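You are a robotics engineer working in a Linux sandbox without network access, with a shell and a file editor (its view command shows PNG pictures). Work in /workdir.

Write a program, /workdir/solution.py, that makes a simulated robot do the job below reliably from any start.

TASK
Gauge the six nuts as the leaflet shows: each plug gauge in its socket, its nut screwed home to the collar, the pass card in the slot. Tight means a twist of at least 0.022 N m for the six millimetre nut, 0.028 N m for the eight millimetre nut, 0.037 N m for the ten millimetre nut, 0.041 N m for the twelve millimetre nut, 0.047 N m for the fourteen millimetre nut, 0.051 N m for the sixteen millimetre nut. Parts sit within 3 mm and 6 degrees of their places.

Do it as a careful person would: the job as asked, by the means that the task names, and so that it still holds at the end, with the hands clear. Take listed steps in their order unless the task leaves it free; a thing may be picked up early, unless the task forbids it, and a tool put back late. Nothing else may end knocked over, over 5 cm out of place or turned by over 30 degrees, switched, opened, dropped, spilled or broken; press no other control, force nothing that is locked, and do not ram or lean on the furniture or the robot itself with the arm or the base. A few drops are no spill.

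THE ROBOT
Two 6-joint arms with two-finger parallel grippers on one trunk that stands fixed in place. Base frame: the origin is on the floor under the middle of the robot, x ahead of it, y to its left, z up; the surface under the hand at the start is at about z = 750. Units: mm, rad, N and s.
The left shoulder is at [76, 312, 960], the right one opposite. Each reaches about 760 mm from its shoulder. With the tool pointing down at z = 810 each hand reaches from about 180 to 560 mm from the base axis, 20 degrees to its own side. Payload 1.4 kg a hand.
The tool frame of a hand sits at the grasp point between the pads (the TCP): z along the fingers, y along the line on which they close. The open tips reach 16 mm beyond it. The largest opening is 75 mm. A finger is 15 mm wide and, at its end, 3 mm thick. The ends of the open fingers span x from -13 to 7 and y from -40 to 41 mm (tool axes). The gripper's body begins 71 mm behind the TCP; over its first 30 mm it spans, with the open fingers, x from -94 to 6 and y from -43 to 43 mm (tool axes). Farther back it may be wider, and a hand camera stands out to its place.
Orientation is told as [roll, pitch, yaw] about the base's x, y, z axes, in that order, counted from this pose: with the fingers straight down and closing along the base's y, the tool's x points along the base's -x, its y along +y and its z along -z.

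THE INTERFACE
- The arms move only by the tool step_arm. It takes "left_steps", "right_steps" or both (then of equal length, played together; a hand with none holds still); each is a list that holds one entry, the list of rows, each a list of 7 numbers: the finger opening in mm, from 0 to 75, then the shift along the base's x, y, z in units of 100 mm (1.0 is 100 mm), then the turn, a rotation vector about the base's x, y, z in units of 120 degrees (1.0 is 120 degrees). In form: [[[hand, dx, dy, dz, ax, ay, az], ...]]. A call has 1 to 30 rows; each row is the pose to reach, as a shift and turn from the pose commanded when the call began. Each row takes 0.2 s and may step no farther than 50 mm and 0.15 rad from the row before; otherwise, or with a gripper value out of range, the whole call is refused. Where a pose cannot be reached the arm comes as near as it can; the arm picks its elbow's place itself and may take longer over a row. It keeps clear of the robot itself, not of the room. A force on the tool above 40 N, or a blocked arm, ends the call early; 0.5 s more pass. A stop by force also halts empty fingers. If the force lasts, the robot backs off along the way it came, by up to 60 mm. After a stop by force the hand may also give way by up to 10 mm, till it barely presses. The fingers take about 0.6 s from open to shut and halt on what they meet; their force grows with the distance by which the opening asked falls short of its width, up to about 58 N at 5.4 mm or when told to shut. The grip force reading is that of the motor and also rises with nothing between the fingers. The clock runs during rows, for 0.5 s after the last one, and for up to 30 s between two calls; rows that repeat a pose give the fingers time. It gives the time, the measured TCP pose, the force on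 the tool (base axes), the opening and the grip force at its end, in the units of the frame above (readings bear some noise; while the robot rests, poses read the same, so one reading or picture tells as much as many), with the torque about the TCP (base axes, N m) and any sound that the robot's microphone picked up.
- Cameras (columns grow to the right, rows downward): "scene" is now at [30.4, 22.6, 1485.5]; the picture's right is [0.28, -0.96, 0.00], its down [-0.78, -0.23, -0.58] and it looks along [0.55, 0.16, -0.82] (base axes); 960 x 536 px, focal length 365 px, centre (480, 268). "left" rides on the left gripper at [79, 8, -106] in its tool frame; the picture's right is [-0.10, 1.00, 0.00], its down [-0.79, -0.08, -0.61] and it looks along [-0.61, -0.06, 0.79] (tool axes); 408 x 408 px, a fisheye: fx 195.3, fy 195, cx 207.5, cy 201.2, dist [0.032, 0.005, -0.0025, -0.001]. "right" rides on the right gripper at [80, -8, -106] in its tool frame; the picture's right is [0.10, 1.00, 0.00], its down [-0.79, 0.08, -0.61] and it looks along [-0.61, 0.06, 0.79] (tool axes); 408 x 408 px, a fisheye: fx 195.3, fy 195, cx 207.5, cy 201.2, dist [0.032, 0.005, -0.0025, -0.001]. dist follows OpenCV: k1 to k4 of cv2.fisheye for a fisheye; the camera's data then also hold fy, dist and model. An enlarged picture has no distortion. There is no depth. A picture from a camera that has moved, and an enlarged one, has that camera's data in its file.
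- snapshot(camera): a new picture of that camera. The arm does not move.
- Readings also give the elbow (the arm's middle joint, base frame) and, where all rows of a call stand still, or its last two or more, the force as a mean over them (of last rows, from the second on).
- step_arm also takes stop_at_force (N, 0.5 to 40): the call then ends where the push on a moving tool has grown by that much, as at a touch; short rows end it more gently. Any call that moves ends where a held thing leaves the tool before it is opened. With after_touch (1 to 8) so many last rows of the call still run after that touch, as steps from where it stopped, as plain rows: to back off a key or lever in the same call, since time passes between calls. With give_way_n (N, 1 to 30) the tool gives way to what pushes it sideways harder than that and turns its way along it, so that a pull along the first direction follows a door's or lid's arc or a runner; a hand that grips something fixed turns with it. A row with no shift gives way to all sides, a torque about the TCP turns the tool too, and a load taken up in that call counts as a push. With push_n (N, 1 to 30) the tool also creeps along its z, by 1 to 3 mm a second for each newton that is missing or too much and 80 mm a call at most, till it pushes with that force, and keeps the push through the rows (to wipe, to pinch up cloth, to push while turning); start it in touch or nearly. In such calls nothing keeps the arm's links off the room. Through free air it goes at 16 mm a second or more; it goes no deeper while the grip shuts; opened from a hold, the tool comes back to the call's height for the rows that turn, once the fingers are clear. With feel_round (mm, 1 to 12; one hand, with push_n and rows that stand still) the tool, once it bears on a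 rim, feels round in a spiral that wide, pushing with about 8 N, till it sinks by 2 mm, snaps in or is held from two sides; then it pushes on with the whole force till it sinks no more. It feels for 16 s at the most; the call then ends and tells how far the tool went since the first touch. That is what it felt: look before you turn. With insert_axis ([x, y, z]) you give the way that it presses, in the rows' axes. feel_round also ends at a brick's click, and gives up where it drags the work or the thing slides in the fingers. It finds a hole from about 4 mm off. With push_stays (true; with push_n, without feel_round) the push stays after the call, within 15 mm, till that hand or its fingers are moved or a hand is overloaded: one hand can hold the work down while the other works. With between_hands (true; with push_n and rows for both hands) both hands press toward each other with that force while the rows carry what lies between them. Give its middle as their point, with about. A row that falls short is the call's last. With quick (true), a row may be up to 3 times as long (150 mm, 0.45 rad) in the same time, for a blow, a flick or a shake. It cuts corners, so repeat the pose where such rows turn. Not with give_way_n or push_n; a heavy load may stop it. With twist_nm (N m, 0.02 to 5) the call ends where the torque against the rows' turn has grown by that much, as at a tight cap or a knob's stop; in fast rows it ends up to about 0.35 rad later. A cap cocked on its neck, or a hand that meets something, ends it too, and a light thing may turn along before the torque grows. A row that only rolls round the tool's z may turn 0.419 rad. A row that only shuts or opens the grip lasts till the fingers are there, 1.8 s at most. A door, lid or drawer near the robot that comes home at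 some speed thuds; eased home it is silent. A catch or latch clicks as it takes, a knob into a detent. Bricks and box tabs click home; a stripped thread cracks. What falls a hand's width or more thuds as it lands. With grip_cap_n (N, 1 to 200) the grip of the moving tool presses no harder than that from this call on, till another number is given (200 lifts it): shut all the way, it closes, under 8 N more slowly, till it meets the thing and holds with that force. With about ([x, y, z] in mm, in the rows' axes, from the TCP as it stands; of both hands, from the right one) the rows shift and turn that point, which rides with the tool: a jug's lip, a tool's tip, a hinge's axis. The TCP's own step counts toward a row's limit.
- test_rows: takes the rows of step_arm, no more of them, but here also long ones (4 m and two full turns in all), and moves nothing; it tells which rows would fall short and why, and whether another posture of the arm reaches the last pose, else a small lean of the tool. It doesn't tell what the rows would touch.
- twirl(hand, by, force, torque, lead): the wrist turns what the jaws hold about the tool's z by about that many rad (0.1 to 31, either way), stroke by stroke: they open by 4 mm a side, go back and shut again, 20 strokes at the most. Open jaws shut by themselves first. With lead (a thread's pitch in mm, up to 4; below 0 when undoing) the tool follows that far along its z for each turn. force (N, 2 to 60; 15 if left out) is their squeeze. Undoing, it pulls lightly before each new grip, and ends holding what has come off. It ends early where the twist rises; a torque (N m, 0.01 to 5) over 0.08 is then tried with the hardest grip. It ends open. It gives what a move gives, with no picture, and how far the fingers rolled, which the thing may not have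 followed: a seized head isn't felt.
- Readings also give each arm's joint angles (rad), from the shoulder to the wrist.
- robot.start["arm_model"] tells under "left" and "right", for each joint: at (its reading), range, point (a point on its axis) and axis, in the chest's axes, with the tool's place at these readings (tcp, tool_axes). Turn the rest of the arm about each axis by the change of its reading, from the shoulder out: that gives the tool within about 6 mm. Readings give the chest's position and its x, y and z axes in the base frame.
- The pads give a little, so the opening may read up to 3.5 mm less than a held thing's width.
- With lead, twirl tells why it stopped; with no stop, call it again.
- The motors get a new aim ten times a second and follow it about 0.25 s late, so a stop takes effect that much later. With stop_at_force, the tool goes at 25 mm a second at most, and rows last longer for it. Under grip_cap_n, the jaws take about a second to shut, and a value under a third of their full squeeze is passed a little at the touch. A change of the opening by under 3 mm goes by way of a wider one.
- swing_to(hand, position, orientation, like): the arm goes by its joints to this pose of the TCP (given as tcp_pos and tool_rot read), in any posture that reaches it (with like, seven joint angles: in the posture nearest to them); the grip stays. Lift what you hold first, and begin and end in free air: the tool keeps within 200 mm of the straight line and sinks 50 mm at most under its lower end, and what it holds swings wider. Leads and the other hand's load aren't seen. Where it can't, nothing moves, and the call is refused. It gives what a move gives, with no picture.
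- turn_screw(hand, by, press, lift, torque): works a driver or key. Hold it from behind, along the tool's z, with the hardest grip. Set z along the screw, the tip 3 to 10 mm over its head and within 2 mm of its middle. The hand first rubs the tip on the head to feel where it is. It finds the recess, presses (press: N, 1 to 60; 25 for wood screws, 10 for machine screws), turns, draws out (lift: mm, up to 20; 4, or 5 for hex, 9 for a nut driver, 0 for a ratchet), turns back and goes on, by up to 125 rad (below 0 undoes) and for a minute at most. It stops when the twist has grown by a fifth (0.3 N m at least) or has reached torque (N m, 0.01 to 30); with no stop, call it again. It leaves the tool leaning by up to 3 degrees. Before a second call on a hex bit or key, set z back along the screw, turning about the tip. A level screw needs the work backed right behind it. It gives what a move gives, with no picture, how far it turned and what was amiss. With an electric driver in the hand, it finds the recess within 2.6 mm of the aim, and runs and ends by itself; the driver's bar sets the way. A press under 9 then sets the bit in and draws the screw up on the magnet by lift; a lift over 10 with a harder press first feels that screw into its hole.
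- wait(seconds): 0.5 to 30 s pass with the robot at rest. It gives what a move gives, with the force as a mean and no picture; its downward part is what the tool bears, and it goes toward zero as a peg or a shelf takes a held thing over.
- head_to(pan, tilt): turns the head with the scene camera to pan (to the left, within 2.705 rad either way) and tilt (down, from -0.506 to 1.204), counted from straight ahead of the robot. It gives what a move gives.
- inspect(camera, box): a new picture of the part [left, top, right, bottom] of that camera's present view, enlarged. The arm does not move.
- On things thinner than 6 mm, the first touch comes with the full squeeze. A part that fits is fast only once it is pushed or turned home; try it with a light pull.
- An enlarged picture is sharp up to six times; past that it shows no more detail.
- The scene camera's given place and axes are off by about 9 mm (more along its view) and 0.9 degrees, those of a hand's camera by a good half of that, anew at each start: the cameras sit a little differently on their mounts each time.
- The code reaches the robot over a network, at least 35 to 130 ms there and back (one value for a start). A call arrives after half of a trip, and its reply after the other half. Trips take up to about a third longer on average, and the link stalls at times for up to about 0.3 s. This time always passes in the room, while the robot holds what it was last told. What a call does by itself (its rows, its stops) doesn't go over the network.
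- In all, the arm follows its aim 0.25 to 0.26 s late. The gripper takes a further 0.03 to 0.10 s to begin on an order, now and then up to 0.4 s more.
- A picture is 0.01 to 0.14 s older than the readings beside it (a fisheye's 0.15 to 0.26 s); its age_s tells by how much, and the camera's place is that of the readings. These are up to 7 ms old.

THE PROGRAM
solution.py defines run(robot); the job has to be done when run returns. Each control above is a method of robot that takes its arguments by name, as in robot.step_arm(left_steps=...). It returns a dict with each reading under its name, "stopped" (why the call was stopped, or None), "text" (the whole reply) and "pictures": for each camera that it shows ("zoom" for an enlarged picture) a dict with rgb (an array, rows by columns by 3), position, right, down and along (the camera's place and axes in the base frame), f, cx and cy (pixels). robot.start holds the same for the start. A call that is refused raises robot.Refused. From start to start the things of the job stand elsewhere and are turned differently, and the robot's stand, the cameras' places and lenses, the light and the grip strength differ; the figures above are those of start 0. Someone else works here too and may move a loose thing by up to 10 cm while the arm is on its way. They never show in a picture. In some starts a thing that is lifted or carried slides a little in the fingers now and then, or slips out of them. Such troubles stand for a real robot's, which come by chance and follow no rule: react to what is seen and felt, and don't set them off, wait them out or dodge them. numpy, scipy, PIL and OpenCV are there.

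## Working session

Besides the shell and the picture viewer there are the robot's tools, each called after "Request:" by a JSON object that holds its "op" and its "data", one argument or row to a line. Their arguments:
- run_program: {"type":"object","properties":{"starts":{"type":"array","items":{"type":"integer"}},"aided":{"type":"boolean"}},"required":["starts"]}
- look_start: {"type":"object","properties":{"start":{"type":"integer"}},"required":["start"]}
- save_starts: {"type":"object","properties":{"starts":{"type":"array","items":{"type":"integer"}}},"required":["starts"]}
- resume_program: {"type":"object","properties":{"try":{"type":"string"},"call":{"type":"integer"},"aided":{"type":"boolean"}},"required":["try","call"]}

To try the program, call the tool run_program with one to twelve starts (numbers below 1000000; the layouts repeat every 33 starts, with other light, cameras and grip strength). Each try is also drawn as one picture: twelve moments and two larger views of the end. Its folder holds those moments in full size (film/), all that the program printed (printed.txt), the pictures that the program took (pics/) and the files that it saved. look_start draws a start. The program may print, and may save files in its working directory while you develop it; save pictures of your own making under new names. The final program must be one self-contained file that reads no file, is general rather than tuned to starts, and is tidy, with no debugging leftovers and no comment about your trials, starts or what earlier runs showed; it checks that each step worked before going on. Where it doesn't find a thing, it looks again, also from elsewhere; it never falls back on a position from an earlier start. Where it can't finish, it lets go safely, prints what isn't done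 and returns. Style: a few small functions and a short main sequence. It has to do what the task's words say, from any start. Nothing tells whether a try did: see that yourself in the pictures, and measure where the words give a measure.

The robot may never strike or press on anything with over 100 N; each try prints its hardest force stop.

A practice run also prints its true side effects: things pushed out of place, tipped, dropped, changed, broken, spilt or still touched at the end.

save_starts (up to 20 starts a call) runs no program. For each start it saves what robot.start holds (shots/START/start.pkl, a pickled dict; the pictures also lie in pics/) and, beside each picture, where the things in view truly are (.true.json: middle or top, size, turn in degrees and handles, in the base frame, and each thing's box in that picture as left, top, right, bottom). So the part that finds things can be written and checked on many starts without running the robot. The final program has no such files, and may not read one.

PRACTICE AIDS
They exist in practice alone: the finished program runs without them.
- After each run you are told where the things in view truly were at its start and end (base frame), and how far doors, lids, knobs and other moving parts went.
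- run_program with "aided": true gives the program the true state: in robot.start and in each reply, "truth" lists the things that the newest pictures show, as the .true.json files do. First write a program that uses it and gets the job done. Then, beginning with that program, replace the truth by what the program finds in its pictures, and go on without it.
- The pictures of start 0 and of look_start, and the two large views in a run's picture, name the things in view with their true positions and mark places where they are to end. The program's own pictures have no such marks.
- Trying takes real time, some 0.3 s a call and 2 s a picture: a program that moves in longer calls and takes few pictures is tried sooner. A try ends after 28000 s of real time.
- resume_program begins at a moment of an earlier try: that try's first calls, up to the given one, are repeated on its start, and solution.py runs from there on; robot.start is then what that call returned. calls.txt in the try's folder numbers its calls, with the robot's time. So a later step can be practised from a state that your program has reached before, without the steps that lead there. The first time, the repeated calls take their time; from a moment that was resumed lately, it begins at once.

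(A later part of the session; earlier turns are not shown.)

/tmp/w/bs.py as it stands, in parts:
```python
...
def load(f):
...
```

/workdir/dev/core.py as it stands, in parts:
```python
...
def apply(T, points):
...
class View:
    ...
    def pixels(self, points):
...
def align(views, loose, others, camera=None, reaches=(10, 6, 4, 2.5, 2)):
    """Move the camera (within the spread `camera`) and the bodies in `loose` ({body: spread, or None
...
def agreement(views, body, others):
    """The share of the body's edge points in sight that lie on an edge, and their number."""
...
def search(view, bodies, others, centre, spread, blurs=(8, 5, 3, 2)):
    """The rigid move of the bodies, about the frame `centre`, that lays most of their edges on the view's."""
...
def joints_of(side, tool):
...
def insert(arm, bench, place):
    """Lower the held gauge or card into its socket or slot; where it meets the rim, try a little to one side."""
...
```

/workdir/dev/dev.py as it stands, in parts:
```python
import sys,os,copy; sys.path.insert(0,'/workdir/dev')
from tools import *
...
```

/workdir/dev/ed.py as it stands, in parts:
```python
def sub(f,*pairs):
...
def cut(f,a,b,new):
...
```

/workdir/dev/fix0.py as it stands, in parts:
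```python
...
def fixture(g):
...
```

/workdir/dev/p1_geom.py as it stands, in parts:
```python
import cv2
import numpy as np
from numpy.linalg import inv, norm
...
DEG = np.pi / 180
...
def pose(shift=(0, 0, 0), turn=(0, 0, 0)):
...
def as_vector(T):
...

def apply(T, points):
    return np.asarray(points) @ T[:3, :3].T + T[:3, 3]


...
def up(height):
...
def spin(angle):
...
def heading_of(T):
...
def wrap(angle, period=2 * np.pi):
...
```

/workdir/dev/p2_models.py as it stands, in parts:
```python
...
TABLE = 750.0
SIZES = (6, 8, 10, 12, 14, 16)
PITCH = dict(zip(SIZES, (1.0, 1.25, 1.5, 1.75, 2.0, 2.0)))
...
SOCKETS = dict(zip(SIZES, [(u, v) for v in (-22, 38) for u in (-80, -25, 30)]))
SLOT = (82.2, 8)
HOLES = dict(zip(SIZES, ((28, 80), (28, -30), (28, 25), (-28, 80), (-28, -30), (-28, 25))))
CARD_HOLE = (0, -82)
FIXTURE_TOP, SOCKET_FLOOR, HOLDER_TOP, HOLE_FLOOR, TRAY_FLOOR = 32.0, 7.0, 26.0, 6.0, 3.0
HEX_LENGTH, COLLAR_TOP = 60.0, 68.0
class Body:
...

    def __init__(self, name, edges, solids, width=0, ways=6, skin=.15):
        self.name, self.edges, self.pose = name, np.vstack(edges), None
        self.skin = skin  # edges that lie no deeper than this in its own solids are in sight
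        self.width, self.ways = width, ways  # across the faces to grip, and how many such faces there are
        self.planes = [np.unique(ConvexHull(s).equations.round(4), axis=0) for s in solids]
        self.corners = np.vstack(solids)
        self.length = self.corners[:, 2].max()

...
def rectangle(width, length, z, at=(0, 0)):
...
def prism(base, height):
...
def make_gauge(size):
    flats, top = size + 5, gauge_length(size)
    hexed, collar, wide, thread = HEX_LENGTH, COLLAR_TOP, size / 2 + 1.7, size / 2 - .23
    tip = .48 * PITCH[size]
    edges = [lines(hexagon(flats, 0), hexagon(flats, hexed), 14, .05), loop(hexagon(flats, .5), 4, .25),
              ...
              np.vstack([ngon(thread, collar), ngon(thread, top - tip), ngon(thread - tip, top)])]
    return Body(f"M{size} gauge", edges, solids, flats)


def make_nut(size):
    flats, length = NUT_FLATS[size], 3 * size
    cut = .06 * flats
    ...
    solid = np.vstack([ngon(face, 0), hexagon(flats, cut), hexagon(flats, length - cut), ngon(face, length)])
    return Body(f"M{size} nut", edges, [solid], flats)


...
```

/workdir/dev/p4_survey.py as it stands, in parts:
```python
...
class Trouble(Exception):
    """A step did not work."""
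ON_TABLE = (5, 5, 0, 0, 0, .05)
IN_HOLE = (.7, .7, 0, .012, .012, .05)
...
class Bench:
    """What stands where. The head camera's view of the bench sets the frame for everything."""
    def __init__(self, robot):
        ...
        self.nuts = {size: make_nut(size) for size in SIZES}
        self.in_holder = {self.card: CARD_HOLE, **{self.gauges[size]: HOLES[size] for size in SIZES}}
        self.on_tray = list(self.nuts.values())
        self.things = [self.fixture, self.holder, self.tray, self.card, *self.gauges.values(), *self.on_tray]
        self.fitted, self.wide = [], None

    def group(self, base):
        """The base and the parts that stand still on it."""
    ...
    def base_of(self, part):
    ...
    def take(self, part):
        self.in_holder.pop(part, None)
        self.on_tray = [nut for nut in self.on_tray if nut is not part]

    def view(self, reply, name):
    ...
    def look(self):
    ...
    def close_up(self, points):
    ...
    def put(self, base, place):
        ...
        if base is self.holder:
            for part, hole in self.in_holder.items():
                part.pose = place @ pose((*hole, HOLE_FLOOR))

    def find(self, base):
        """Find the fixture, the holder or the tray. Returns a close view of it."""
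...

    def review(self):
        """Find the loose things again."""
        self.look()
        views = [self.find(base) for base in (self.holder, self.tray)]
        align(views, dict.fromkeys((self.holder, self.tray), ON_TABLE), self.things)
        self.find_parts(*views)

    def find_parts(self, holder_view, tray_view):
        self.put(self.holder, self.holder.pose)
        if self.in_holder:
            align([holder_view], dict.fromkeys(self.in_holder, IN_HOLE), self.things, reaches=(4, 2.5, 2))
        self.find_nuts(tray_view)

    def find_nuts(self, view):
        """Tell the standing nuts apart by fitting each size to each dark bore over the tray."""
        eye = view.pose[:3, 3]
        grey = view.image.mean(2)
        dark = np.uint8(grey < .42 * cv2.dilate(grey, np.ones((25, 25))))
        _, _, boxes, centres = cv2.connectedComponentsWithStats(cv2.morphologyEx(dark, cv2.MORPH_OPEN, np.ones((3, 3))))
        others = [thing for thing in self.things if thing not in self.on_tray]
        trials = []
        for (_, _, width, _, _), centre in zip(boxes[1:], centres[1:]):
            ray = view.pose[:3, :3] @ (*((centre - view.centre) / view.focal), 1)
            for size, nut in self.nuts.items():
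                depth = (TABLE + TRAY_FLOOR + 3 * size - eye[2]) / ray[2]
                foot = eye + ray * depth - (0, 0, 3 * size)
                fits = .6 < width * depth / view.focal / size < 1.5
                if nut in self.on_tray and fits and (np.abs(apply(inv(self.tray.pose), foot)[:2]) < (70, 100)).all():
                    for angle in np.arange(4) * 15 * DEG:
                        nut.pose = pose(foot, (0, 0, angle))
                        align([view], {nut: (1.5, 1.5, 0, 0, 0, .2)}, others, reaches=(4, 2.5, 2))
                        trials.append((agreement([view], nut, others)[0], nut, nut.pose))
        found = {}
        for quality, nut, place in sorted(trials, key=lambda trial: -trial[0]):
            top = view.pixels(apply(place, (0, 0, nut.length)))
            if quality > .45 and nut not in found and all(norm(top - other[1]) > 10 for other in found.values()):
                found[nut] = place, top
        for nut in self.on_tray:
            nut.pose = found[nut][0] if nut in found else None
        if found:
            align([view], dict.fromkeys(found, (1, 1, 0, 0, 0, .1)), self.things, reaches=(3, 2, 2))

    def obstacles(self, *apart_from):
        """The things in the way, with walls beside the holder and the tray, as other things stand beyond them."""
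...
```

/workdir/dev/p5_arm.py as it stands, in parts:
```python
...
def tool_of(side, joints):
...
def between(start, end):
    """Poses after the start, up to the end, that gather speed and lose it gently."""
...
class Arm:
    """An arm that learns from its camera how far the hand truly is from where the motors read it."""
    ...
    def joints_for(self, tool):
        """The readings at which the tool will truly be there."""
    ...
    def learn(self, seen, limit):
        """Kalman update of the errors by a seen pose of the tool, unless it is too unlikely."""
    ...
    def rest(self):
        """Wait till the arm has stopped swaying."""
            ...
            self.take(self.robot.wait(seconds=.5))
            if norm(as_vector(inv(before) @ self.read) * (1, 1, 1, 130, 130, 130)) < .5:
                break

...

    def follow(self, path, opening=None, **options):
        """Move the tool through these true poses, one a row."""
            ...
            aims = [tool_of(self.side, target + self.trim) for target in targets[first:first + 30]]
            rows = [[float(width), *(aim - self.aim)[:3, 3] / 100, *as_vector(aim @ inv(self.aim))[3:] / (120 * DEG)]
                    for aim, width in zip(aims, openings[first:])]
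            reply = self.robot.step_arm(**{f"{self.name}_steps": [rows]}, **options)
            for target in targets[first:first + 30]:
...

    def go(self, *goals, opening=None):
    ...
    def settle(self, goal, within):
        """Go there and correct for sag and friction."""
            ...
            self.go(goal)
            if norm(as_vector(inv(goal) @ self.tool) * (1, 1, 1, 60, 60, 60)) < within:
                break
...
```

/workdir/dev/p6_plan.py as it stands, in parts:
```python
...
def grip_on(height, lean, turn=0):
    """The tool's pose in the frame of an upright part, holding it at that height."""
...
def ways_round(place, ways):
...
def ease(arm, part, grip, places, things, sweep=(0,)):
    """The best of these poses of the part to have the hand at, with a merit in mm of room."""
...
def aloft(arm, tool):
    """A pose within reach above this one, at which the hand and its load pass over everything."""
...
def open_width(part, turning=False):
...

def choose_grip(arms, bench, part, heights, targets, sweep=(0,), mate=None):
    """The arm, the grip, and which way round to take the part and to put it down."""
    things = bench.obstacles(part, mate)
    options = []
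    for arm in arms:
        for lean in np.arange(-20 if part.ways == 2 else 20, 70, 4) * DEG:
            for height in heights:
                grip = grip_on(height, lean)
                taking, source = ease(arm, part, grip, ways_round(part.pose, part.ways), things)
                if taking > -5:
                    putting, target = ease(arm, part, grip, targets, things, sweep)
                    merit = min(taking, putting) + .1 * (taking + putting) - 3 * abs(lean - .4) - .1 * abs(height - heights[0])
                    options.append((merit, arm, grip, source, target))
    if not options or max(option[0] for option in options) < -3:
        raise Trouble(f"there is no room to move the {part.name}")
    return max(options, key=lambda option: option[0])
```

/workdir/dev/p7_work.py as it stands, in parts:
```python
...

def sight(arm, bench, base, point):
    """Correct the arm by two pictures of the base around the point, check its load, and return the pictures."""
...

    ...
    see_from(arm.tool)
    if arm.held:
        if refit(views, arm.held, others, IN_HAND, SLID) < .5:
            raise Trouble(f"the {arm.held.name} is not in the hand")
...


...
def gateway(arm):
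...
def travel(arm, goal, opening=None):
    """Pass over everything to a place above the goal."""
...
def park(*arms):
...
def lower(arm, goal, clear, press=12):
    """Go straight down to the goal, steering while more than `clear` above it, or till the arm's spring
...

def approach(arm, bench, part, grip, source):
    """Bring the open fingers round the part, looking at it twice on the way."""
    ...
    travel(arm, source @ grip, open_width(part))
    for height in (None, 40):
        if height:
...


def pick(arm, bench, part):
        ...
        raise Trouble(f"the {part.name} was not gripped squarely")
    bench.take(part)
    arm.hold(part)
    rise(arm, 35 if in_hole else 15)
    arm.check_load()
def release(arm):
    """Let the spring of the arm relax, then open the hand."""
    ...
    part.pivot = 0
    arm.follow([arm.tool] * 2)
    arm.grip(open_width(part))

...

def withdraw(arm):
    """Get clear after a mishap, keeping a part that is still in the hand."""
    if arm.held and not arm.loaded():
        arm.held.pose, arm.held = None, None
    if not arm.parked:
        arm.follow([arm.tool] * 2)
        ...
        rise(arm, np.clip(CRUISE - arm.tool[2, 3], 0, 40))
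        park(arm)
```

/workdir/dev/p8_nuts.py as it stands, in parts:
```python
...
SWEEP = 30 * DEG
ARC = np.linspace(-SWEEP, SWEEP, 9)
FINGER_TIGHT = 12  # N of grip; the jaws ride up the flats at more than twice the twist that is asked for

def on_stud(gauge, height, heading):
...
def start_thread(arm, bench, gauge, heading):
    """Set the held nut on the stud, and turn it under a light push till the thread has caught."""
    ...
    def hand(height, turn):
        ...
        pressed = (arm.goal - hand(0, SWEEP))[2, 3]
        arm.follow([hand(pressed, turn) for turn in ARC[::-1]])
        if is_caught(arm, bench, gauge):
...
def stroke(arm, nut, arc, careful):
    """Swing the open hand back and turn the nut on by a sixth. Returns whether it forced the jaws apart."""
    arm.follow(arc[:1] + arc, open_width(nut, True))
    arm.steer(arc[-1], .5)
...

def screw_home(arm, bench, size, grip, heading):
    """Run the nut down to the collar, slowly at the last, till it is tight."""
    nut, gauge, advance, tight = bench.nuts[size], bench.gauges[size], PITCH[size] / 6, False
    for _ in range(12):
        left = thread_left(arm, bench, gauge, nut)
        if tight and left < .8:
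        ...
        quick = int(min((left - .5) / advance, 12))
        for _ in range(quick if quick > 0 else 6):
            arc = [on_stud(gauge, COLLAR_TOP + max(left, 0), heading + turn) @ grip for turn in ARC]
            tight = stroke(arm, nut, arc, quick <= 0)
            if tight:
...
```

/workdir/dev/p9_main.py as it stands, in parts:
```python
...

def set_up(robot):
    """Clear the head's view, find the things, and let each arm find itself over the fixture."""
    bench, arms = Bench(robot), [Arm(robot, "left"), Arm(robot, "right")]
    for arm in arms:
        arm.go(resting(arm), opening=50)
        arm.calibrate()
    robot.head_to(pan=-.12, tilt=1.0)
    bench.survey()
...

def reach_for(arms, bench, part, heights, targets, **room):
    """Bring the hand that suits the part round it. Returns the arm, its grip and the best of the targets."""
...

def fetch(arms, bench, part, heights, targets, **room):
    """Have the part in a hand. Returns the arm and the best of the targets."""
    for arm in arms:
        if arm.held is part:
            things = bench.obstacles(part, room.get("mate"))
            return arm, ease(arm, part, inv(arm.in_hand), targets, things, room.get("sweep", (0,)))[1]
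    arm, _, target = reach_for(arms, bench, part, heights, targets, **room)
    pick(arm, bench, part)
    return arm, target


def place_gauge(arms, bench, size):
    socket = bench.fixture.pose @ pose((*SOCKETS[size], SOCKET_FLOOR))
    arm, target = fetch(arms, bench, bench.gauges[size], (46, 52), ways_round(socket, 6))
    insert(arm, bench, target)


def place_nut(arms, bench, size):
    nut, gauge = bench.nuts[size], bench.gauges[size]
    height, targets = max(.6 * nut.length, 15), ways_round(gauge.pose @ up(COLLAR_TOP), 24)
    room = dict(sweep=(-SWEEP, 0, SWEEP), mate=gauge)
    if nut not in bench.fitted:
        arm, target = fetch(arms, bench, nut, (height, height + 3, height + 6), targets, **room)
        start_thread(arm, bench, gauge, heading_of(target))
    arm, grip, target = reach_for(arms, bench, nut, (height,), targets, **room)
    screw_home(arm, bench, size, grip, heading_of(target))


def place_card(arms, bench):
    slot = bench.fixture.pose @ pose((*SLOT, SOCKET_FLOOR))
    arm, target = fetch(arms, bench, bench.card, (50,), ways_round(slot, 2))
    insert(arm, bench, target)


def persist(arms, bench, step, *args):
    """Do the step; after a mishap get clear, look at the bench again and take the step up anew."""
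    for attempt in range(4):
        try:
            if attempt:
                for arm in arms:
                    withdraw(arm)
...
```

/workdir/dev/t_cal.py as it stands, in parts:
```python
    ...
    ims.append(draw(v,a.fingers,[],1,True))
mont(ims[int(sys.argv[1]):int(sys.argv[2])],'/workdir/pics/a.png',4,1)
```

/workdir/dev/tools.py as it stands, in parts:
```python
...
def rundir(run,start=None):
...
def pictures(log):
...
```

Request:
{"op": "run_program", "data": {
  "starts": [165]
}}

```text
start 165: the program ran to its end; ended at 58 s after 702 calls; force stops 0; side effects: none; picture: runs/019_start165/film.png
truly, at the start (base frame, mm): white plug gauge middle [509.0, 216.0, 793.0], turned -70.0 degrees; yellow plug gauge middle [406.0, 179.0, 794.0], turned -70.0 degrees; red plug gauge middle [458.0, 198.0, 795.0], turned -70.0 degrees; green plug gauge middle [490.0, 269.0, 795.0], turned -70.0 degrees; blue plug gauge middle [387.0, 232.0, 796.0], turned -70.0 degrees; purple plug gauge middle [438.0, 250.0, 796.0], turned -70.0 degrees; green pass card middle [347.0, 188.0, 787.0], turned -70.0 degrees; six millimetre nut middle [450.0, -294.0, 762.0], turned 41.0 degrees; eight millimetre nut middle [506.0, -230.0, 765.0], turned -105.0 degrees; ten millimetre nut middle [539.0, -240.0, 768.0], turned -87.0 degrees; twelve millimetre nut middle [429.0, -245.0, 771.0], turned -87.0 degrees; fourteen millimetre nut middle [494.0, -279.0, 774.0], turned -77.0 degrees; sixteen millimetre nut middle [541.0, -292.0, 777.0], turned -87.0 degrees; small open cardboard box middle [503.0, -543.0, 867.0], turned 90.0 degrees; first off tray middle [485.0, -269.0, 758.0], turned -87.0 degrees; wooden gauge holder middle [425.0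, 215.0, 763.0], turned -70.0 degrees
truly, at the end (base frame, mm): white plug gauge middle [509.0, 216.0, 793.0], turned -70.0 degrees; yellow plug gauge middle [406.0, 179.0, 794.0], turned -70.0 degrees; red plug gauge middle [458.0, 198.0, 795.0], turned -70.0 degrees; green plug gauge middle [490.0, 269.0, 795.0], turned -70.0 degrees; blue plug gauge middle [387.0, 232.0, 796.0], turned -70.0 degrees; purple plug gauge middle [438.0, 250.0, 796.0], turned -70.0 degrees; green pass card middle [347.0, 188.0, 787.0], turned -70.0 degrees; six millimetre nut middle [450.0, -294.0, 762.0], turned 41.0 degrees; eight millimetre nut middle [506.0, -230.0, 765.0], turned -105.0 degrees; ten millimetre nut middle [539.0, -240.0, 768.0], turned -87.0 degrees; twelve millimetre nut middle [429.0, -245.0, 771.0], turned -87.0 degrees; fourteen millimetre nut middle [494.0, -279.0, 774.0], turned -77.0 degrees; sixteen millimetre nut middle [541.0, -292.0, 777.0], turned -87.0 degrees; small open cardboard box middle [503.0, -543.0, 867.0], turned 90.0 degrees; first off tray middle [485.0, -269.0, 758.0], turned -87.0 degrees; wooden gauge holder middle [425.0, 215.0, 763.0], turned -70.0 degrees
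{'stopped': None, 'text': 'every row is in reach', 'every row is in reach': ''} 0.23777437210083008
{'stopped': None, 'text': "right hand would fall short: row 3, 4, 6 (row 3: the arm would meet the robot's body; short by 9.0 mm and 0.0 rad; no clear posture reaches the last pose from here)", 'right hand would fall short': "row 3, 4, 6 (row 3: the arm would meet the robot's body; short by 9.0 mm and 0.0 rad; no clear posture reaches the last pose from here)"} 0.3154423236846924
calls 702 real 145
```

```bash
cd /tmp/w; cat > tr.py <<'E'
import sys; sys.path.insert(0,'/workdir/dev')
from dev import *
import collections,re
out,cam=pickle.load(open(rundir(19)+'/tr.pkl','rb'))
print(collections.Counter(re.sub(r'[\d.]+','#',t)[:150] for _,t in out).most_common())
bad=np.array(['short' in t for _,t in out])
J=np.array([joints_of(-1,t) for t,_ in out]); C=np.array([(t@cam)[:3,3]-(60,-300,0) for t,_ in out]); W=np.array([apply(t,WRIST)-(60,-300,0) for t,_ in out])
import matplotlib; matplotlib.use('Agg'); import matplotlib.pyplot as plt
f,a=plt.subplots(2,2,figsize=(12,9)); a=a.ravel(); c=np.where(bad,'r','g')
a[0].scatter(norm(C[:,:2],axis=1),C[:,2],c=c,s=9); a[1].scatter(norm(W[:,:2],axis=1),W[:,2],c=c,s=9); a[2].scatter(J[:,2],J[:,3],c=c,s=9); a[3].scatter(W[:,1],W[:,0],c=c,s=9)
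plt.tight_layout(); plt.savefig('/workdir/pics/a.png',dpi=80)
E
python3 tr.py
```

```text
[('every row is in reach', 657), ("right hand would fall short: row # (row #: the arm would meet the robot's body; short by # mm and # rad; no clear posture reaches the last pose from h", 35), ("right hand would fall short: row # (row #: the arm would meet the robot's body; short by # mm and # rad; another posture of the arm reaches the last p", 8)]Traceback (most recent call last):
  File "/tmp/w/tr.py", line 8, in <module>
    import matplotlib; matplotlib.use('Agg'); import matplotlib.pyplot as plt
    ^^^^^^^^^^^^^^^^^
ModuleNotFoundError: No module named 'matplotlib'
```

View /workdir/pics/a.png

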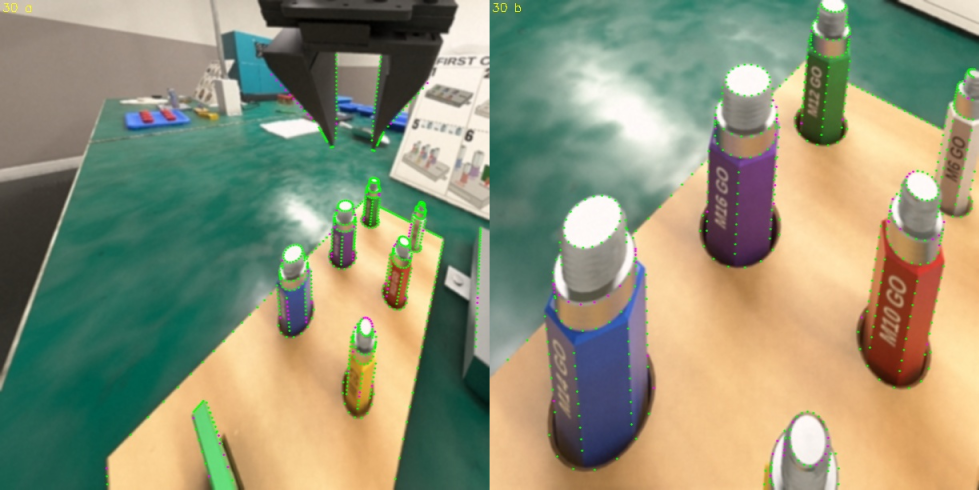

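```bash
cd /tmp/w; sed -i '/matplotlib/,$d' tr.py; cat >> tr.py <<'E'
rc=norm(C[:,:2],axis=1); rw=norm(W[:,:2],axis=1)
print('bad: rc max',np.sort(rc[bad])[-8:],'good min',np.sort(rc[~bad])[:8])
print('bad: rw max',np.sort(rw[bad])[-8:],'good min',np.sort(rw[~bad])[:8])
for i in np.argsort(rc)[:75]:
    m=re.search(r'short by ([\d.]+)',out[i][1]); print(bad[i]*1,m and m[1],'rc %.0f zc %.0f rw %.0f zw %.0f'%(rc[i],C[i,2],rw[i],W[i,2]),J[i])
E
python3 tr.py
```

```text
[('every row is in reach', 657), ("right hand would fall short: row # (row #: the arm would meet the robot's body; short by # mm and # rad; no clear posture reaches the last pose from h", 35), ("right hand would fall short: row # (row #: the arm would meet the robot's body; short by # mm and # rad; another posture of the arm reaches the last p", 8)]
bad: rc max [308.06 315.68 332.14 341.79 346.62 347.34 399.97 403.74] good min [ 93.91 104.14 106.16 109.19 109.29 111.29 112.04 113.76]
bad: rw max [324.64 328.4  354.72 367.5  375.78 376.15 412.01 422.8 ] good min [107.53 119.54 126.58 127.73 133.35 139.1  139.31 147.83]
1 48.0 rc 64 zc 904 rw 83 zw 1041 [ 0.03 -1.23  2.9   0.49 -0.32 -0.21]
1 77.0 rc 74 zc 863 rw 126 zw 985 [ 0.1  -0.62  2.97  0.17  0.2   0.28]
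1 51.0 rc 79 zc 885 rw 85 zw 1022 [-0.4  -1.22  2.98  0.42  0.45  0.29]
1 50.0 rc 80 zc 904 rw 88 zw 1042 [ 0.48 -1.02  2.81  0.75 -0.98 -0.88]
1 18.0 rc 86 zc 955 rw 161 zw 1070 [ 0.29 -0.58  2.58  0.61 -0.13 -0.22]
0 None rc 94 zc 986 rw 163 zw 1099 [ 0.19 -0.58  2.46  0.75  0.12  0.22]
1 84.0 rc 95 zc 856 rw 117 zw 991 [ 0.01 -0.76  3.    0.19 -0.66 -0.62]
0 None rc 104 zc 892 rw 108 zw 1030 [ 0.25 -1.05  2.97  0.13 -0.29 -0.15]
0 None rc 106 zc 1026 rw 208 zw 1106 [ 0.32 -0.29  2.23  1.02  0.04  0.23]
0 None rc 109 zc 942 rw 192 zw 1051 [-0.42 -0.37  2.54  0.52 -0.12 -0.24]
0 None rc 109 zc 915 rw 127 zw 1051 [ 0.42 -0.89  2.83  0.22 -0.32 -0.21]
0 None rc 111 zc 996 rw 181 zw 1097 [-0.09 -0.44  2.38  0.9  -0.22 -0.59]
0 None rc 112 zc 925 rw 154 zw 1040 [ 0.23 -0.53  2.66  0.63 -0.41 -0.78]
1 18.0 rc 114 zc 842 rw 123 zw 979 [ 0.37 -0.5   2.91  0.44 -0.98 -1.22]
0 None rc 114 zc 875 rw 200 zw 981 [-0.63 -0.13  2.7   0.14 -0.09 -0.2 ]
0 None rc 114 zc 884 rw 209 zw 947 [0.27 0.13 2.6  0.38 0.01 0.4 ]
0 None rc 114 zc 870 rw 201 zw 963 [-0.1  -0.02  2.69  0.19  0.09  0.31]
1 9.0 rc 115 zc 858 rw 168 zw 955 [-0.09 -0.12  2.82  0.17  0.2   0.62]
0 None rc 116 zc 934 rw 159 zw 1052 [-0.71 -0.56  2.64  0.57  0.33  0.55]
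0 None rc 116 zc 885 rw 231 zw 962 [-0.43  0.11  2.53  0.35 -0.01 -0.07]
1 32.0 rc 117 zc 846 rw 134 zw 973 [-0.78 -0.46  2.95  0.14  0.55  0.76]
0 None rc 117 zc 870 rw 209 zw 967 [ 0.42 -0.01  2.66  0.17  0.06  0.19]
0 None rc 117 zc 912 rw 128 zw 1045 [-0.8  -0.77  2.76  0.54  0.65  0.71]
0 None rc 118 zc 884 rw 218 zw 967 [0.12 0.04 2.59 0.32 0.05 0.22]
0 None rc 118 zc 910 rw 139 zw 1037 [ 0.37 -0.6   2.7   0.67 -0.64 -1.  ]
0 None rc 119 zc 869 rw 165 zw 995 [ 0.16 -0.39  2.83  0.12 -0.41 -0.55]
0 None rc 120 zc 870 rw 133 zw 1007 [ 0.55 -0.72  2.97 -0.03 -0.6  -0.4 ]
0 None rc 122 zc 885 rw 174 zw 1010 [ 0.24 -0.41  2.79  0.08  0.14  0.17]
0 None rc 123 zc 928 rw 148 zw 1062 [-0.01 -0.68  2.67  0.49 -0.65 -0.66]
1 20.0 rc 123 zc 846 rw 199 zw 958 [ 0.39 -0.03  2.76 -0.07 -0.18 -0.32]
0 None rc 126 zc 968 rw 204 zw 1043 [-0.42 -0.21  2.43  0.81 -0.08 -0.66]
0 None rc 127 zc 977 rw 209 zw 1087 [-0.66 -0.35  2.38  0.64 -0.11 -0.21]
0 None rc 127 zc 866 rw 191 zw 976 [ 0.33 -0.14  2.73  0.14 -0.28 -0.56]
0 None rc 128 zc 980 rw 218 zw 1081 [ 0.65 -0.28  2.34  0.71 -0.11 -0.28]
0 None rc 129 zc 887 rw 120 zw 1024 [-1.22 -0.78  2.84  0.51  1.09  0.94]
1 17.0 rc 129 zc 851 rw 231 zw 940 [ 0.67  0.19  2.59  0.11 -0.06 -0.22]
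0 None rc 129 zc 931 rw 139 zw 1067 [-0.21 -0.8   2.73  0.31  0.5   0.37]
0 None rc 130 zc 1030 rw 210 zw 1092 [-0.03 -0.22  2.24  1.1   0.01  0.54]
1 28.0 rc 130 zc 830 rw 198 zw 949 [ 0.22  0.01  2.81 -0.25 -0.17 -0.25]
0 None rc 130 zc 912 rw 185 zw 1029 [-0.12 -0.38  2.65  0.34  0.25  0.4 ]
1 12.0 rc 134 zc 855 rw 206 zw 965 [ 0.63 -0.03  2.7   0.04 -0.23 -0.46]
1 37.0 rc 135 zc 828 rw 211 zw 941 [ 0.51  0.1   2.75 -0.21 -0.14 -0.25]
0 None rc 139 zc 906 rw 269 zw 930 [-0.11  0.44  2.28  0.69  0.07 -0.26]
0 None rc 141 zc 956 rw 205 zw 1063 [ 0.25 -0.31  2.44  0.65 -0.27 -0.62]
0 None rc 143 zc 941 rw 255 zw 1021 [ 0.45  0.02  2.33  0.61 -0.02 -0.09]
1 18.0 rc 144 zc 840 rw 222 zw 953 [-0.41  0.08  2.69 -0.13  0.04  0.07]
0 None rc 146 zc 956 rw 263 zw 1000 [-0.12  0.17  2.26  0.82 -0.03  0.27]
0 None rc 146 zc 927 rw 269 zw 989 [-0.12  0.19  2.29  0.64 -0.   -0.08]
0 None rc 147 zc 972 rw 238 zw 1039 [-0.7  -0.04  2.31  0.82 -0.03 -0.58]
0 None rc 147 zc 902 rw 231 zw 1009 [-0.71 -0.1   2.53  0.27 -0.1  -0.22]
0 None rc 148 zc 886 rw 167 zw 1022 [ 0.31 -0.53  2.86 -0.16 -0.25 -0.17]
1 60.0 rc 148 zc 813 rw 176 zw 946 [ 0.73 -0.03  2.96 -0.63  0.29  0.25]
0 None rc 148 zc 985 rw 235 zw 1077 [-0.18 -0.18  2.28  0.77  0.1   0.34]
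0 None rc 149 zc 1033 rw 258 zw 1116 [ 0.42 -0.1   2.05  1.   -0.03 -0.17]
0 None rc 149 zc 917 rw 248 zw 1008 [ 0.12  0.    2.41  0.45 -0.08 -0.29]
0 None rc 149 zc 867 rw 262 zw 945 [-0.72  0.28  2.42  0.28 -0.02 -0.15]
0 None rc 150 zc 944 rw 190 zw 1057 [-0.84 -0.38  2.51  0.61  0.35  0.68]
1 30.0 rc 150 zc 821 rw 178 zw 950 [ 0.2  -0.07  2.85 -0.11 -0.63 -0.85]
0 None rc 151 zc 936 rw 180 zw 1053 [-0.25 -0.39  2.53  0.7  -0.5  -0.98]
0 None rc 151 zc 867 rw 205 zw 993 [ 0.54 -0.19  2.74 -0.13 -0.06 -0.07]
0 None rc 151 zc 989 rw 275 zw 1014 [-0.34  0.23  2.13  1.04 -0.06  0.23]
0 None rc 152 zc 809 rw 157 zw 943 [ 0.23 -0.12  2.96 -0.26  0.76  0.83]
0 None rc 152 zc 960 rw 271 zw 1022 [-0.12  0.12  2.21  0.79 -0.   -0.25]
0 None rc 153 zc 891 rw 265 zw 971 [-0.17  0.19  2.39  0.39 -0.02 -0.14]
0 None rc 154 zc 999 rw 222 zw 1081 [ 0.45 -0.21  2.27  0.92  0.11  0.62]
0 None rc 154 zc 945 rw 179 zw 1080 [ 0.69 -0.58  2.61  0.19 -0.3  -0.22]
0 None rc 155 zc 955 rw 182 zw 1076 [-0.41 -0.42  2.45  0.78 -0.55 -0.99]
1 14.0 rc 155 zc 853 rw 197 zw 983 [ 0.72 -0.18  2.82 -0.29  0.12  0.11]
0 None rc 157 zc 983 rw 208 zw 1091 [-0.41 -0.33  2.34  0.76  0.28  0.61]
0 None rc 157 zc 989 rw 209 zw 1104 [ 0.02 -0.36  2.32  0.71  0.29  0.51]
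0 None rc 157 zc 951 rw 244 zw 1006 [-0.54  0.07  2.35  0.75  0.02 -0.67]
0 None rc 157 zc 992 rw 245 zw 1087 [ 0.79 -0.15  2.21  0.79 -0.14 -0.44]
0 None rc 157 zc 975 rw 258 zw 1067 [ 0.44 -0.08  2.23  0.7  -0.06 -0.19]
0 None rc 158 zc 864 rw 239 zw 974 [-0.2   0.05  2.58  0.04 -0.11 -0.2 ]
0 None rc 158 zc 881 rw 151 zw 1018 [-0.2  -0.63  2.97 -0.38 -0.06 -0.03]
```

```bash
cd /workdir/dev; cp -r /workdir/dev /tmp/dev_bak1; cat > /tmp/w/e1.py <<'E'
import sys; sys.path.insert(0,'/workdir/dev')
from ed import *
# ---- sight
cut('p7_work.py','def sight(','    if arm.held:\n        if refit','''def locate(views, bench, base, others, tool):
    """Where the views of the base put the tool, which is believed to be near this pose, and how well they fit."""
    anchors, trials = [thing for thing in bench.group(base) if thing.pose is not None], []
    for doubt in (0, 1, 1, 1.7, 1.7):
        views[0].pose = tool @ views[0].on_hand
        if doubt:
            move = search(views[0], anchors, others, tool, doubt * np.repeat((6, .025), 3), (5 + doubt, 4, 3, 2))
            views[0].pose = inv(move) @ views[0].pose
        align(views[:1], dict.fromkeys(anchors), others, (6, 6, 6, .04, .04, .04), (10, 6, 4))
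        views[1].pose = views[0].pose @ inv(views[0].on_hand) @ views[1].on_hand
        align(views, dict.fromkeys(anchors), others, (3, 3, 3, .02, .02, .02), (5, 3, 2))
        trials.append((agreement(views, base, others)[0], views[0].pose @ inv(views[0].on_hand)))
        quality, seen = max(trials, key=lambda trial: trial[0])
        if quality > .9 or quality > .75 and sum(apart(seen, other) < 1.5 for _, other in trials) > 1:
            break
    return seen, quality


def sight(arm, bench, base, point):
    """Correct the arm by two pictures of the base around the point, check its load, and return the pictures."""
    arm.rest()
    views, others = [arm.view(point - (0, 0, 45), 105), arm.view(point, 60)], bench.things + arm.fingers
    if agreement(views, base, others)[1] > 25:
        seen, quality = locate(views, bench, base, others, arm.tool)
        if quality < .6 or not arm.learn(seen, np.inf if base is bench.fixture else 6):
            raise Trouble(f"the {base.name} is not where it was")
    for view in views:
        view.pose = arm.tool @ view.on_hand
''')
sub('p1_geom.py',('def apply(T','''def apart(a, b, lever=100):
    """The distance between two poses, with their turn counted at the end of a lever."""
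    return norm(as_vector(inv(a) @ b) * np.repeat((1, lever), 3))


def apply(T'''))
sub('p5_arm.py',('norm(as_vector(inv(before) @ self.read) * (1, 1, 1, 130, 130, 130)) < .5','apart(before, self.read, 130) < .5'),
 ('norm(as_vector(inv(goal) @ self.tool) * (1, 1, 1, 60, 60, 60)) < within','apart(goal, self.tool, 60) < within'),
 ('''            rows = [[float(width), *(aim - self.aim)[:3, 3] / 100, *as_vector(aim @ inv(self.aim))[3:] / (120 * DEG)]
                    for aim, width in zip(aims, openings[first:])]
''','''            rows = [self.row(aim, width) for aim, width in zip(aims, openings[first:])]
'''),
 ('    def follow(self','''    def row(self, aim, opening):
        return [float(opening), *(aim - self.aim)[:3, 3] / 100, *as_vector(aim @ inv(self.aim))[3:] / (120 * DEG)]

    def can_follow(self, path):
        rows = [self.row(tool_of(self.side, self.joints_for(tool)), self.opening) for tool in path]
        return "short" not in self.robot.test_rows(**{f"{self.name}_steps": [rows]})["text"]

    def follow(self'''))
# ---- plans are checked against the robot's body
cut('p6_plan.py','def choose_grip(',None,'''def grip_options(arms, bench, part, heights, targets, sweep=(0,), mate=None):
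    """Best first: the arm, the grip, and which way round to take the part and to put it down."""
    things = bench.obstacles(part, mate)
    options = []
    for arm in arms:
        for lean in np.arange(-20 if part.ways == 2 else 20, 70, 4) * DEG:
            for height in heights:
                grip = grip_on(height, lean)
                taking, source = ease(arm, part, grip, ways_round(part.pose, part.ways), things)
                if taking > -5:
                    putting, target = ease(arm, part, grip, targets, things, sweep)
                    merit = min(taking, putting) + .1 * (taking + putting) - 3 * abs(lean - .4) - .1 * abs(height - heights[0])
                    options.append((merit, arm, grip, source, target))
    return [option[1:] for option in sorted(options, key=lambda option: -option[0]) if option[0] > -3]


''')
cut('p7_work.py','def approach(','    for height in (None, 40)','''def choose_grip(arms, bench, part, heights, targets, sweep=(0,), mate=None):
    """The best grip with which the arm keeps clear of the robot itself. The other arm is put away."""
    if part.pose is None:
        raise Trouble(f"the {part.name} was not found")
    for arm, grip, source, target in grip_options(arms, bench, part, heights, targets, sweep, mate):
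        park(*(other for other in arms if other is not arm))
        tools = [pose((-8, 0, -4)) @ place @ grip for place in [source] + [target @ spin(angle) for angle in sweep]]
        if arm.can_follow([gateway(arm), *(at for tool in tools for at in (aloft(arm, tool), tool))]):
            part.pose = source
            return arm, grip, target
    raise Trouble(f"there is no room to move the {part.name}")


def approach(arm, bench, part, grip, opening):
    """Bring the open fingers round the part, looking at it twice on the way."""
    base = bench.base_of(part)
    travel(arm, part.pose @ grip, opening)
''')
sub('p7_work.py',('    bench.take(part)\n','    bench.take(part)\n    part.origin = part.pose\n'),
 ('        arm.held.pose, arm.held = None, None\n','        arm.held.pose, arm.held.pivot, arm.held = None, 0, None\n'),
 ('def withdraw(arm)','''def put_back(arm, bench):
    """Stand the held part where it was taken from."""
    part = arm.held
    travel(arm, part.origin @ inv(arm.in_hand))
    arm.settle(up(35) @ part.origin @ inv(arm.in_hand), 2)
    try:
        sight(arm, bench, bench.holder if part in bench.holes else bench.tray, part.pose[:3, 3])
    finally:
        lower(arm, part.origin @ inv(arm.in_hand), HOLDER_TOP - HOLE_FLOOR + 1, 8)
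        release(arm)


def withdraw(arm)'''))
# ---- screwing
sub('p8_nuts.py',('arm.follow(arc[:1] + arc, open_width(nut, True))','arm.follow(between(arm.goal, arc[0]) + arc, open_width(nut, True))'),
 ('''    for _ in range(12):
        left = thread_left''','''    approach(arm, bench, nut, spin(heading - SWEEP - heading_of(nut.pose)) @ grip, open_width(nut, True))
    for _ in range(12):
        left = thread_left'''),
 ('''        for _ in range(quick if quick > 0 else 6):
            arc = [on_stud(gauge, COLLAR_TOP + max(left, 0), heading + turn) @ grip for turn in ARC]
''','''        flats = min(wrap(heading_of(nut.pose) - heading - .2, 2 * SWEEP) + .2, SWEEP)
        for start in [flats] + [SWEEP] * (quick - 1 if quick > 0 else 5):
            arc = [on_stud(gauge, COLLAR_TOP + max(left, 0), heading + turn) @ grip for turn in np.linspace(-SWEEP, start, 9)]
'''),
 ('ARC = np.linspace(-SWEEP, SWEEP, 9)\n',''),('for turn in ARC[::-1]','for turn in np.linspace(SWEEP, -SWEEP, 9)'))
# ---- finding parts again
sub('p4_survey.py',('''        self.in_holder = {self.card: CARD_HOLE, **{self.gauges[size]: HOLES[size] for size in SIZES}}
        self.on_tray = list(self.nuts.values())
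''','''        self.holes = {self.card: CARD_HOLE, **{self.gauges[size]: HOLES[size] for size in SIZES}}
        self.sockets = {self.card: SLOT, **{self.gauges[size]: SOCKETS[size] for size in SIZES}}
        self.in_holder, self.on_tray = list(self.holes), list(self.nuts.values())
'''),
 ('''        self.in_holder.pop(part, None)
        self.on_tray = [nut for nut in self.on_tray if nut is not part]
''','''        (self.in_holder if part in self.holes else self.on_tray).remove(part)

    def hole(self, part):
        return self.holder.pose @ pose((*self.holes[part], HOLE_FLOOR))

    def socket(self, part):
        return self.fixture.pose @ pose((*self.sockets[part], SOCKET_FLOOR))
'''),
 ('''            for part, hole in self.in_holder.items():
                part.pose = place @ pose((*hole, HOLE_FLOOR))
''','''            for part in self.in_holder:
                part.pose = self.hole(part)
'''))
cut('p4_survey.py','    def review(self)','    def obstacles(','''    def review(self):
        """Find the loose things again, and any part that has dropped."""
        self.look()
        views = [self.find(base) for base in (self.holder, self.tray)]
        align(views, dict.fromkeys((self.holder, self.tray), ON_TABLE), self.things)
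        for part in self.holes:
            if part.pose is None and not self.stands_at(part, self.socket(part), self.fitted):
                self.stands_at(part, self.hole(part), self.in_holder)
        for size, nut in self.nuts.items():
            if nut.pose is None and nut not in self.on_tray:
                gauge = self.gauges[size]
                if not self.stands_at(nut, gauge.pose @ up(gauge.length - PITCH[size]), self.fitted):
                    self.on_tray.append(nut)
        self.find_parts(*views)

    def stands_at(self, part, place, group):
        """If the part is seen there, at whatever angle, it joins the group."""
        view, trials = self.close_up(apply(place, prism(rectangle(90, 90, 0), 90))), []
        for angle in np.arange(4 if part.ways == 6 else 1) * 15 * DEG:
            part.pose = place @ spin(angle)
            align([view], {part: (1, 1, .5, .03, .03, .15)}, self.things, reaches=(5, 3, 2))
            trials.append((agreement([view], part, self.things)[0], part.pose))
        quality, found = max(trials, key=lambda trial: trial[0])
        part.pose = found if quality > .6 else None
        group += [part] * int(quality > .6)
        return quality > .6

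    def find_parts(self, holder_view, tray_view):
        self.put(self.holder, self.holder.pose)
        if self.in_holder:
            align([holder_view], dict.fromkeys(self.in_holder, IN_HOLE), self.things, reaches=(4, 2.5, 2))
        trials = self.standing_nuts(tray_view)
        if not self.sort_nuts(trials):
            for corner in rectangle(170, 210, 0):
                trials += self.standing_nuts(self.close_up(apply(self.tray.pose, corner + prism(rectangle(190, 230, 0), 50))))
            self.sort_nuts(trials)

    def standing_nuts(self, view):
        """Fit each loose nut to each dark bore over the tray or the bench."""
        eye, grey, trials = view.pose[:3, 3], view.image.mean(2), []
        dark = np.uint8(grey < .42 * cv2.dilate(grey, np.ones((25, 25))))
        _, _, boxes, centres = cv2.connectedComponentsWithStats(cv2.morphologyEx(dark, cv2.MORPH_OPEN, np.ones((3, 3))))
        others = [thing for thing in self.things if thing not in self.on_tray]
        for (_, _, width, _, _), centre in zip(boxes[1:], centres[1:]):
            ray = view.pose[:3, :3] @ (*((centre - view.centre) / view.focal), 1)
            for nut, floor in product(self.on_tray, (TRAY_FLOOR, 0)):
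                depth = (TABLE + floor + nut.length - eye[2]) / ray[2]
                foot = eye + ray * depth - (0, 0, nut.length)
                on_tray = (np.abs(apply(inv(self.tray.pose), foot)[:2]) < (70, 100)).all()
                if .2 < width * depth / view.focal / nut.length < .5 and on_tray == (floor > 0):
                    for angle in np.arange(4) * 15 * DEG:
                        nut.pose = pose(foot, (0, 0, angle))
                        align([view], {nut: (1.5, 1.5, 0, 0, 0, .2)}, others, reaches=(4, 2.5, 2))
                        quality, count = agreement([view], nut, others)
                        trials.append((quality * min(count / 60, 1), nut, nut.pose, view))
        return trials

    def sort_nuts(self, trials):
        """Give each loose nut the place that it fits best. Returns whether all have one."""
        found = {}
        for quality, nut, place, view in sorted(trials, key=lambda trial: -trial[0]):
            top = self.wide.pixels(apply(place, (0, 0, nut.length)))
            if quality > .45 and nut not in found and all(norm(top - other[1]) > 2.5 for other in found.values()):
                found[nut] = place, top, view
        for nut in self.on_tray:
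            nut.pose = found[nut][0] if nut in found else None
        for nut, (_, _, view) in found.items():
            align([view], {nut: (1, 1, 0, 0, 0, .1)}, self.things, reaches=(3, 2, 2))
        return len(found) == len(self.on_tray)

''')
sub('p1_geom.py',('import cv2\n','from itertools import product\n\nimport cv2\n'))
cut('p9_main.py','def reach_for(',None,'''def fetch(arms, bench, part, heights, targets, **room):
    """Have the part in a hand. Returns the arm and the best of the targets."""
    for arm in arms:
        if arm.held is part:
            things = bench.obstacles(part, room.get("mate"))
            return arm, ease(arm, part, inv(arm.in_hand), targets, things, room.get("sweep", (0,)))[1]
    arm, grip, target = choose_grip(arms, bench, part, heights, targets, **room)
    approach(arm, bench, part, grip, open_width(part))
    pick(arm, bench, part)
    return arm, target


def seat(arms, bench, part):
    """Take a gauge or the card from the holder to its place in the fixture."""
    if part not in bench.fitted:
        heights = (50,) if part is bench.card else (46, 52)
        arm, target = fetch(arms, bench, part, heights, ways_round(bench.socket(part), part.ways))
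        insert(arm, bench, target)


def screw_on(arms, bench, nut):
    gauge = bench.gauges[nut.size]
    height, targets = max(.6 * nut.length, 15), ways_round(gauge.pose @ up(COLLAR_TOP), 24)
    room = dict(sweep=(-SWEEP, 0, SWEEP), mate=gauge)
    if nut not in bench.fitted:
        arm, target = fetch(arms, bench, nut, (height, height + 3, height + 6), targets, **room)
        start_thread(arm, bench, gauge, heading_of(target))
    arm, grip, target = choose_grip(arms, bench, nut, (height,), targets, **room)
    screw_home(arm, bench, nut, grip, heading_of(target))


def persist(arms, bench, step, part):
    """Do the step; after a mishap get clear, look at the bench again and take the step up anew."""
    for attempt in range(5):
        try:
            if attempt:
                for arm in arms:
                    withdraw(arm)
                bench.review()
            return step(arms, bench, part)
        except (Trouble, bench.robot.Refused) as trouble:
            print("Mishap:", trouble)
    raise Trouble(f"the {part.name} could not be fitted")


def stand_down(arms, bench):
    """End with empty hands, clear of everything."""
    for arm in arms:
        for move in (withdraw, lambda arm: arm.held and put_back(arm, bench), withdraw):
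            try:
                move(arm)
            except (Trouble, bench.robot.Refused) as trouble:
                print("Mishap:", trouble)


def run(robot):
    bench, arms = Bench(robot), [Arm(robot, "left"), Arm(robot, "right")]
    steps = [(seat, bench.gauges[size]) for size in GAUGE_ORDER]
    steps += [(screw_on, bench.nuts[size]) for size in NUT_ORDER] + [(seat, bench.card)]
    try:
        set_up(arms, bench)
        while steps:
            persist(arms, bench, *steps[0])
            steps.pop(0)
    except (Trouble, robot.Refused) as trouble:
        print("Stopped:", trouble)
    stand_down(arms, bench)
    print("Not done: " + ", ".join(part.name for _, part in steps) if steps else "All six nuts are gauged.")
''')
sub('p9_main.py',('def set_up(robot):','GAUGE_ORDER, NUT_ORDER = (16, 14, 12, 10, 8, 6), (12, 14, 16, 6, 8, 10)\n\n\ndef set_up(arms, bench):'),
 ('    bench, arms = Bench(robot), [Arm(robot, "left"), Arm(robot, "right")]\n    for arm in arms:\n        arm.go(resting','    for arm in arms:\n        arm.go(resting'),
 ('    robot.head_to','    bench.robot.head_to'),('        park(arm)\n    return bench, arms\n','        park(arm)\n'))
sub('p8_nuts.py',('def screw_home(arm, bench, size, grip, heading):','def screw_home(arm, bench, nut, grip, heading):'),
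 ('nut, gauge, advance, tight = bench.nuts[size], bench.gauges[size], PITCH[size] / 6, False','gauge, advance, tight = bench.gauges[nut.size], PITCH[nut.size] / 6, False'))
sub('p2_models.py',('def __init__(self, name, edges, solids, width=0, ways=6, skin=.15):\n        self.name, self.edges, self.pose = name, np.vstack(edges), None',
 'def __init__(self, name, edges, solids, width=0, ways=6, skin=.15, size=0):\n        self.name, self.size, self.edges = name, size, np.vstack(edges)\n        self.pose = self.origin = None'),
 ('edges, solids, flats)','edges, solids, flats, size=size)'),('edges, [solid], flats)','edges, [solid], flats, size=size)'))
sub('p4_survey.py',('.2 < width * depth / view.focal / nut.length < .5','.6 < width * depth / view.focal / nut.size < 1.5'))
sub('p7_work.py',('''    arm.follow([arm.tool] * 2)
        if not''','''    arm.follow([arm.tool] * 2)
        if not'''))
E
python3 /tmp/w/e1.py && ./build.sh && python3 -c "import core" && cat t_sur.py
```

```text
import sys; sys.path.insert(0,'/workdir/dev')
from hooks import *
PICS[0]=False
class Cam:
    def __init__(s,log): s.P=[r for n,k,r in log if n in('snapshot','inspect') and k['camera']=='scene']; s.i=0
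    def snapshot(s,**k): s.i=1; return s.P[0]
    def inspect(s,**k): s.i+=1; return s.P[s.i-1]
for run,sts in ((11,range(66,78)),(16,(99,100,101,102,103,105))):
  for st in sts:
    log=loadlog(run,st); c=Cam(log); b=Bench(c); t0=time.time(); b.survey()
    T={t['name']:t for r in c.P if r.get('truth') for t in r['truth']}
    rb=RB[0]=c; c.truth=list(T.values())
    def err(p):
        t=[t for n,t in T.items() if n.startswith(tname(p)) or p.name=='tray' and 'tray' in n]
        return apply(p.pose,(0,0,p.length/2))[:2]-t[0]['centre'][:2] if t and p.pose is not None else np.array([np.nan]*2)
    v=b.view(c.P[c.i-1],'zoom'); e=np.array([err(n) for n in b.on_tray])
    print(st,'q%.2f'%agreement([v],b.tray,b.things)[0],'tray-nuts',err(b.tray)-e.mean(0),'nut spread',abs(e-e.mean(0)).max(0),'corr',vec(inv(View(c.P[0]['pictures']['scene']).pose)@b.correction@View(c.P[0]['pictures']['scene']).pose),'%.0fs'%(time.time()-t0))
    pickle.dump(dict((t.name,t.pose) for t in b.things),open(f'/tmp/w/lay{st}.pkl','wb'))
```

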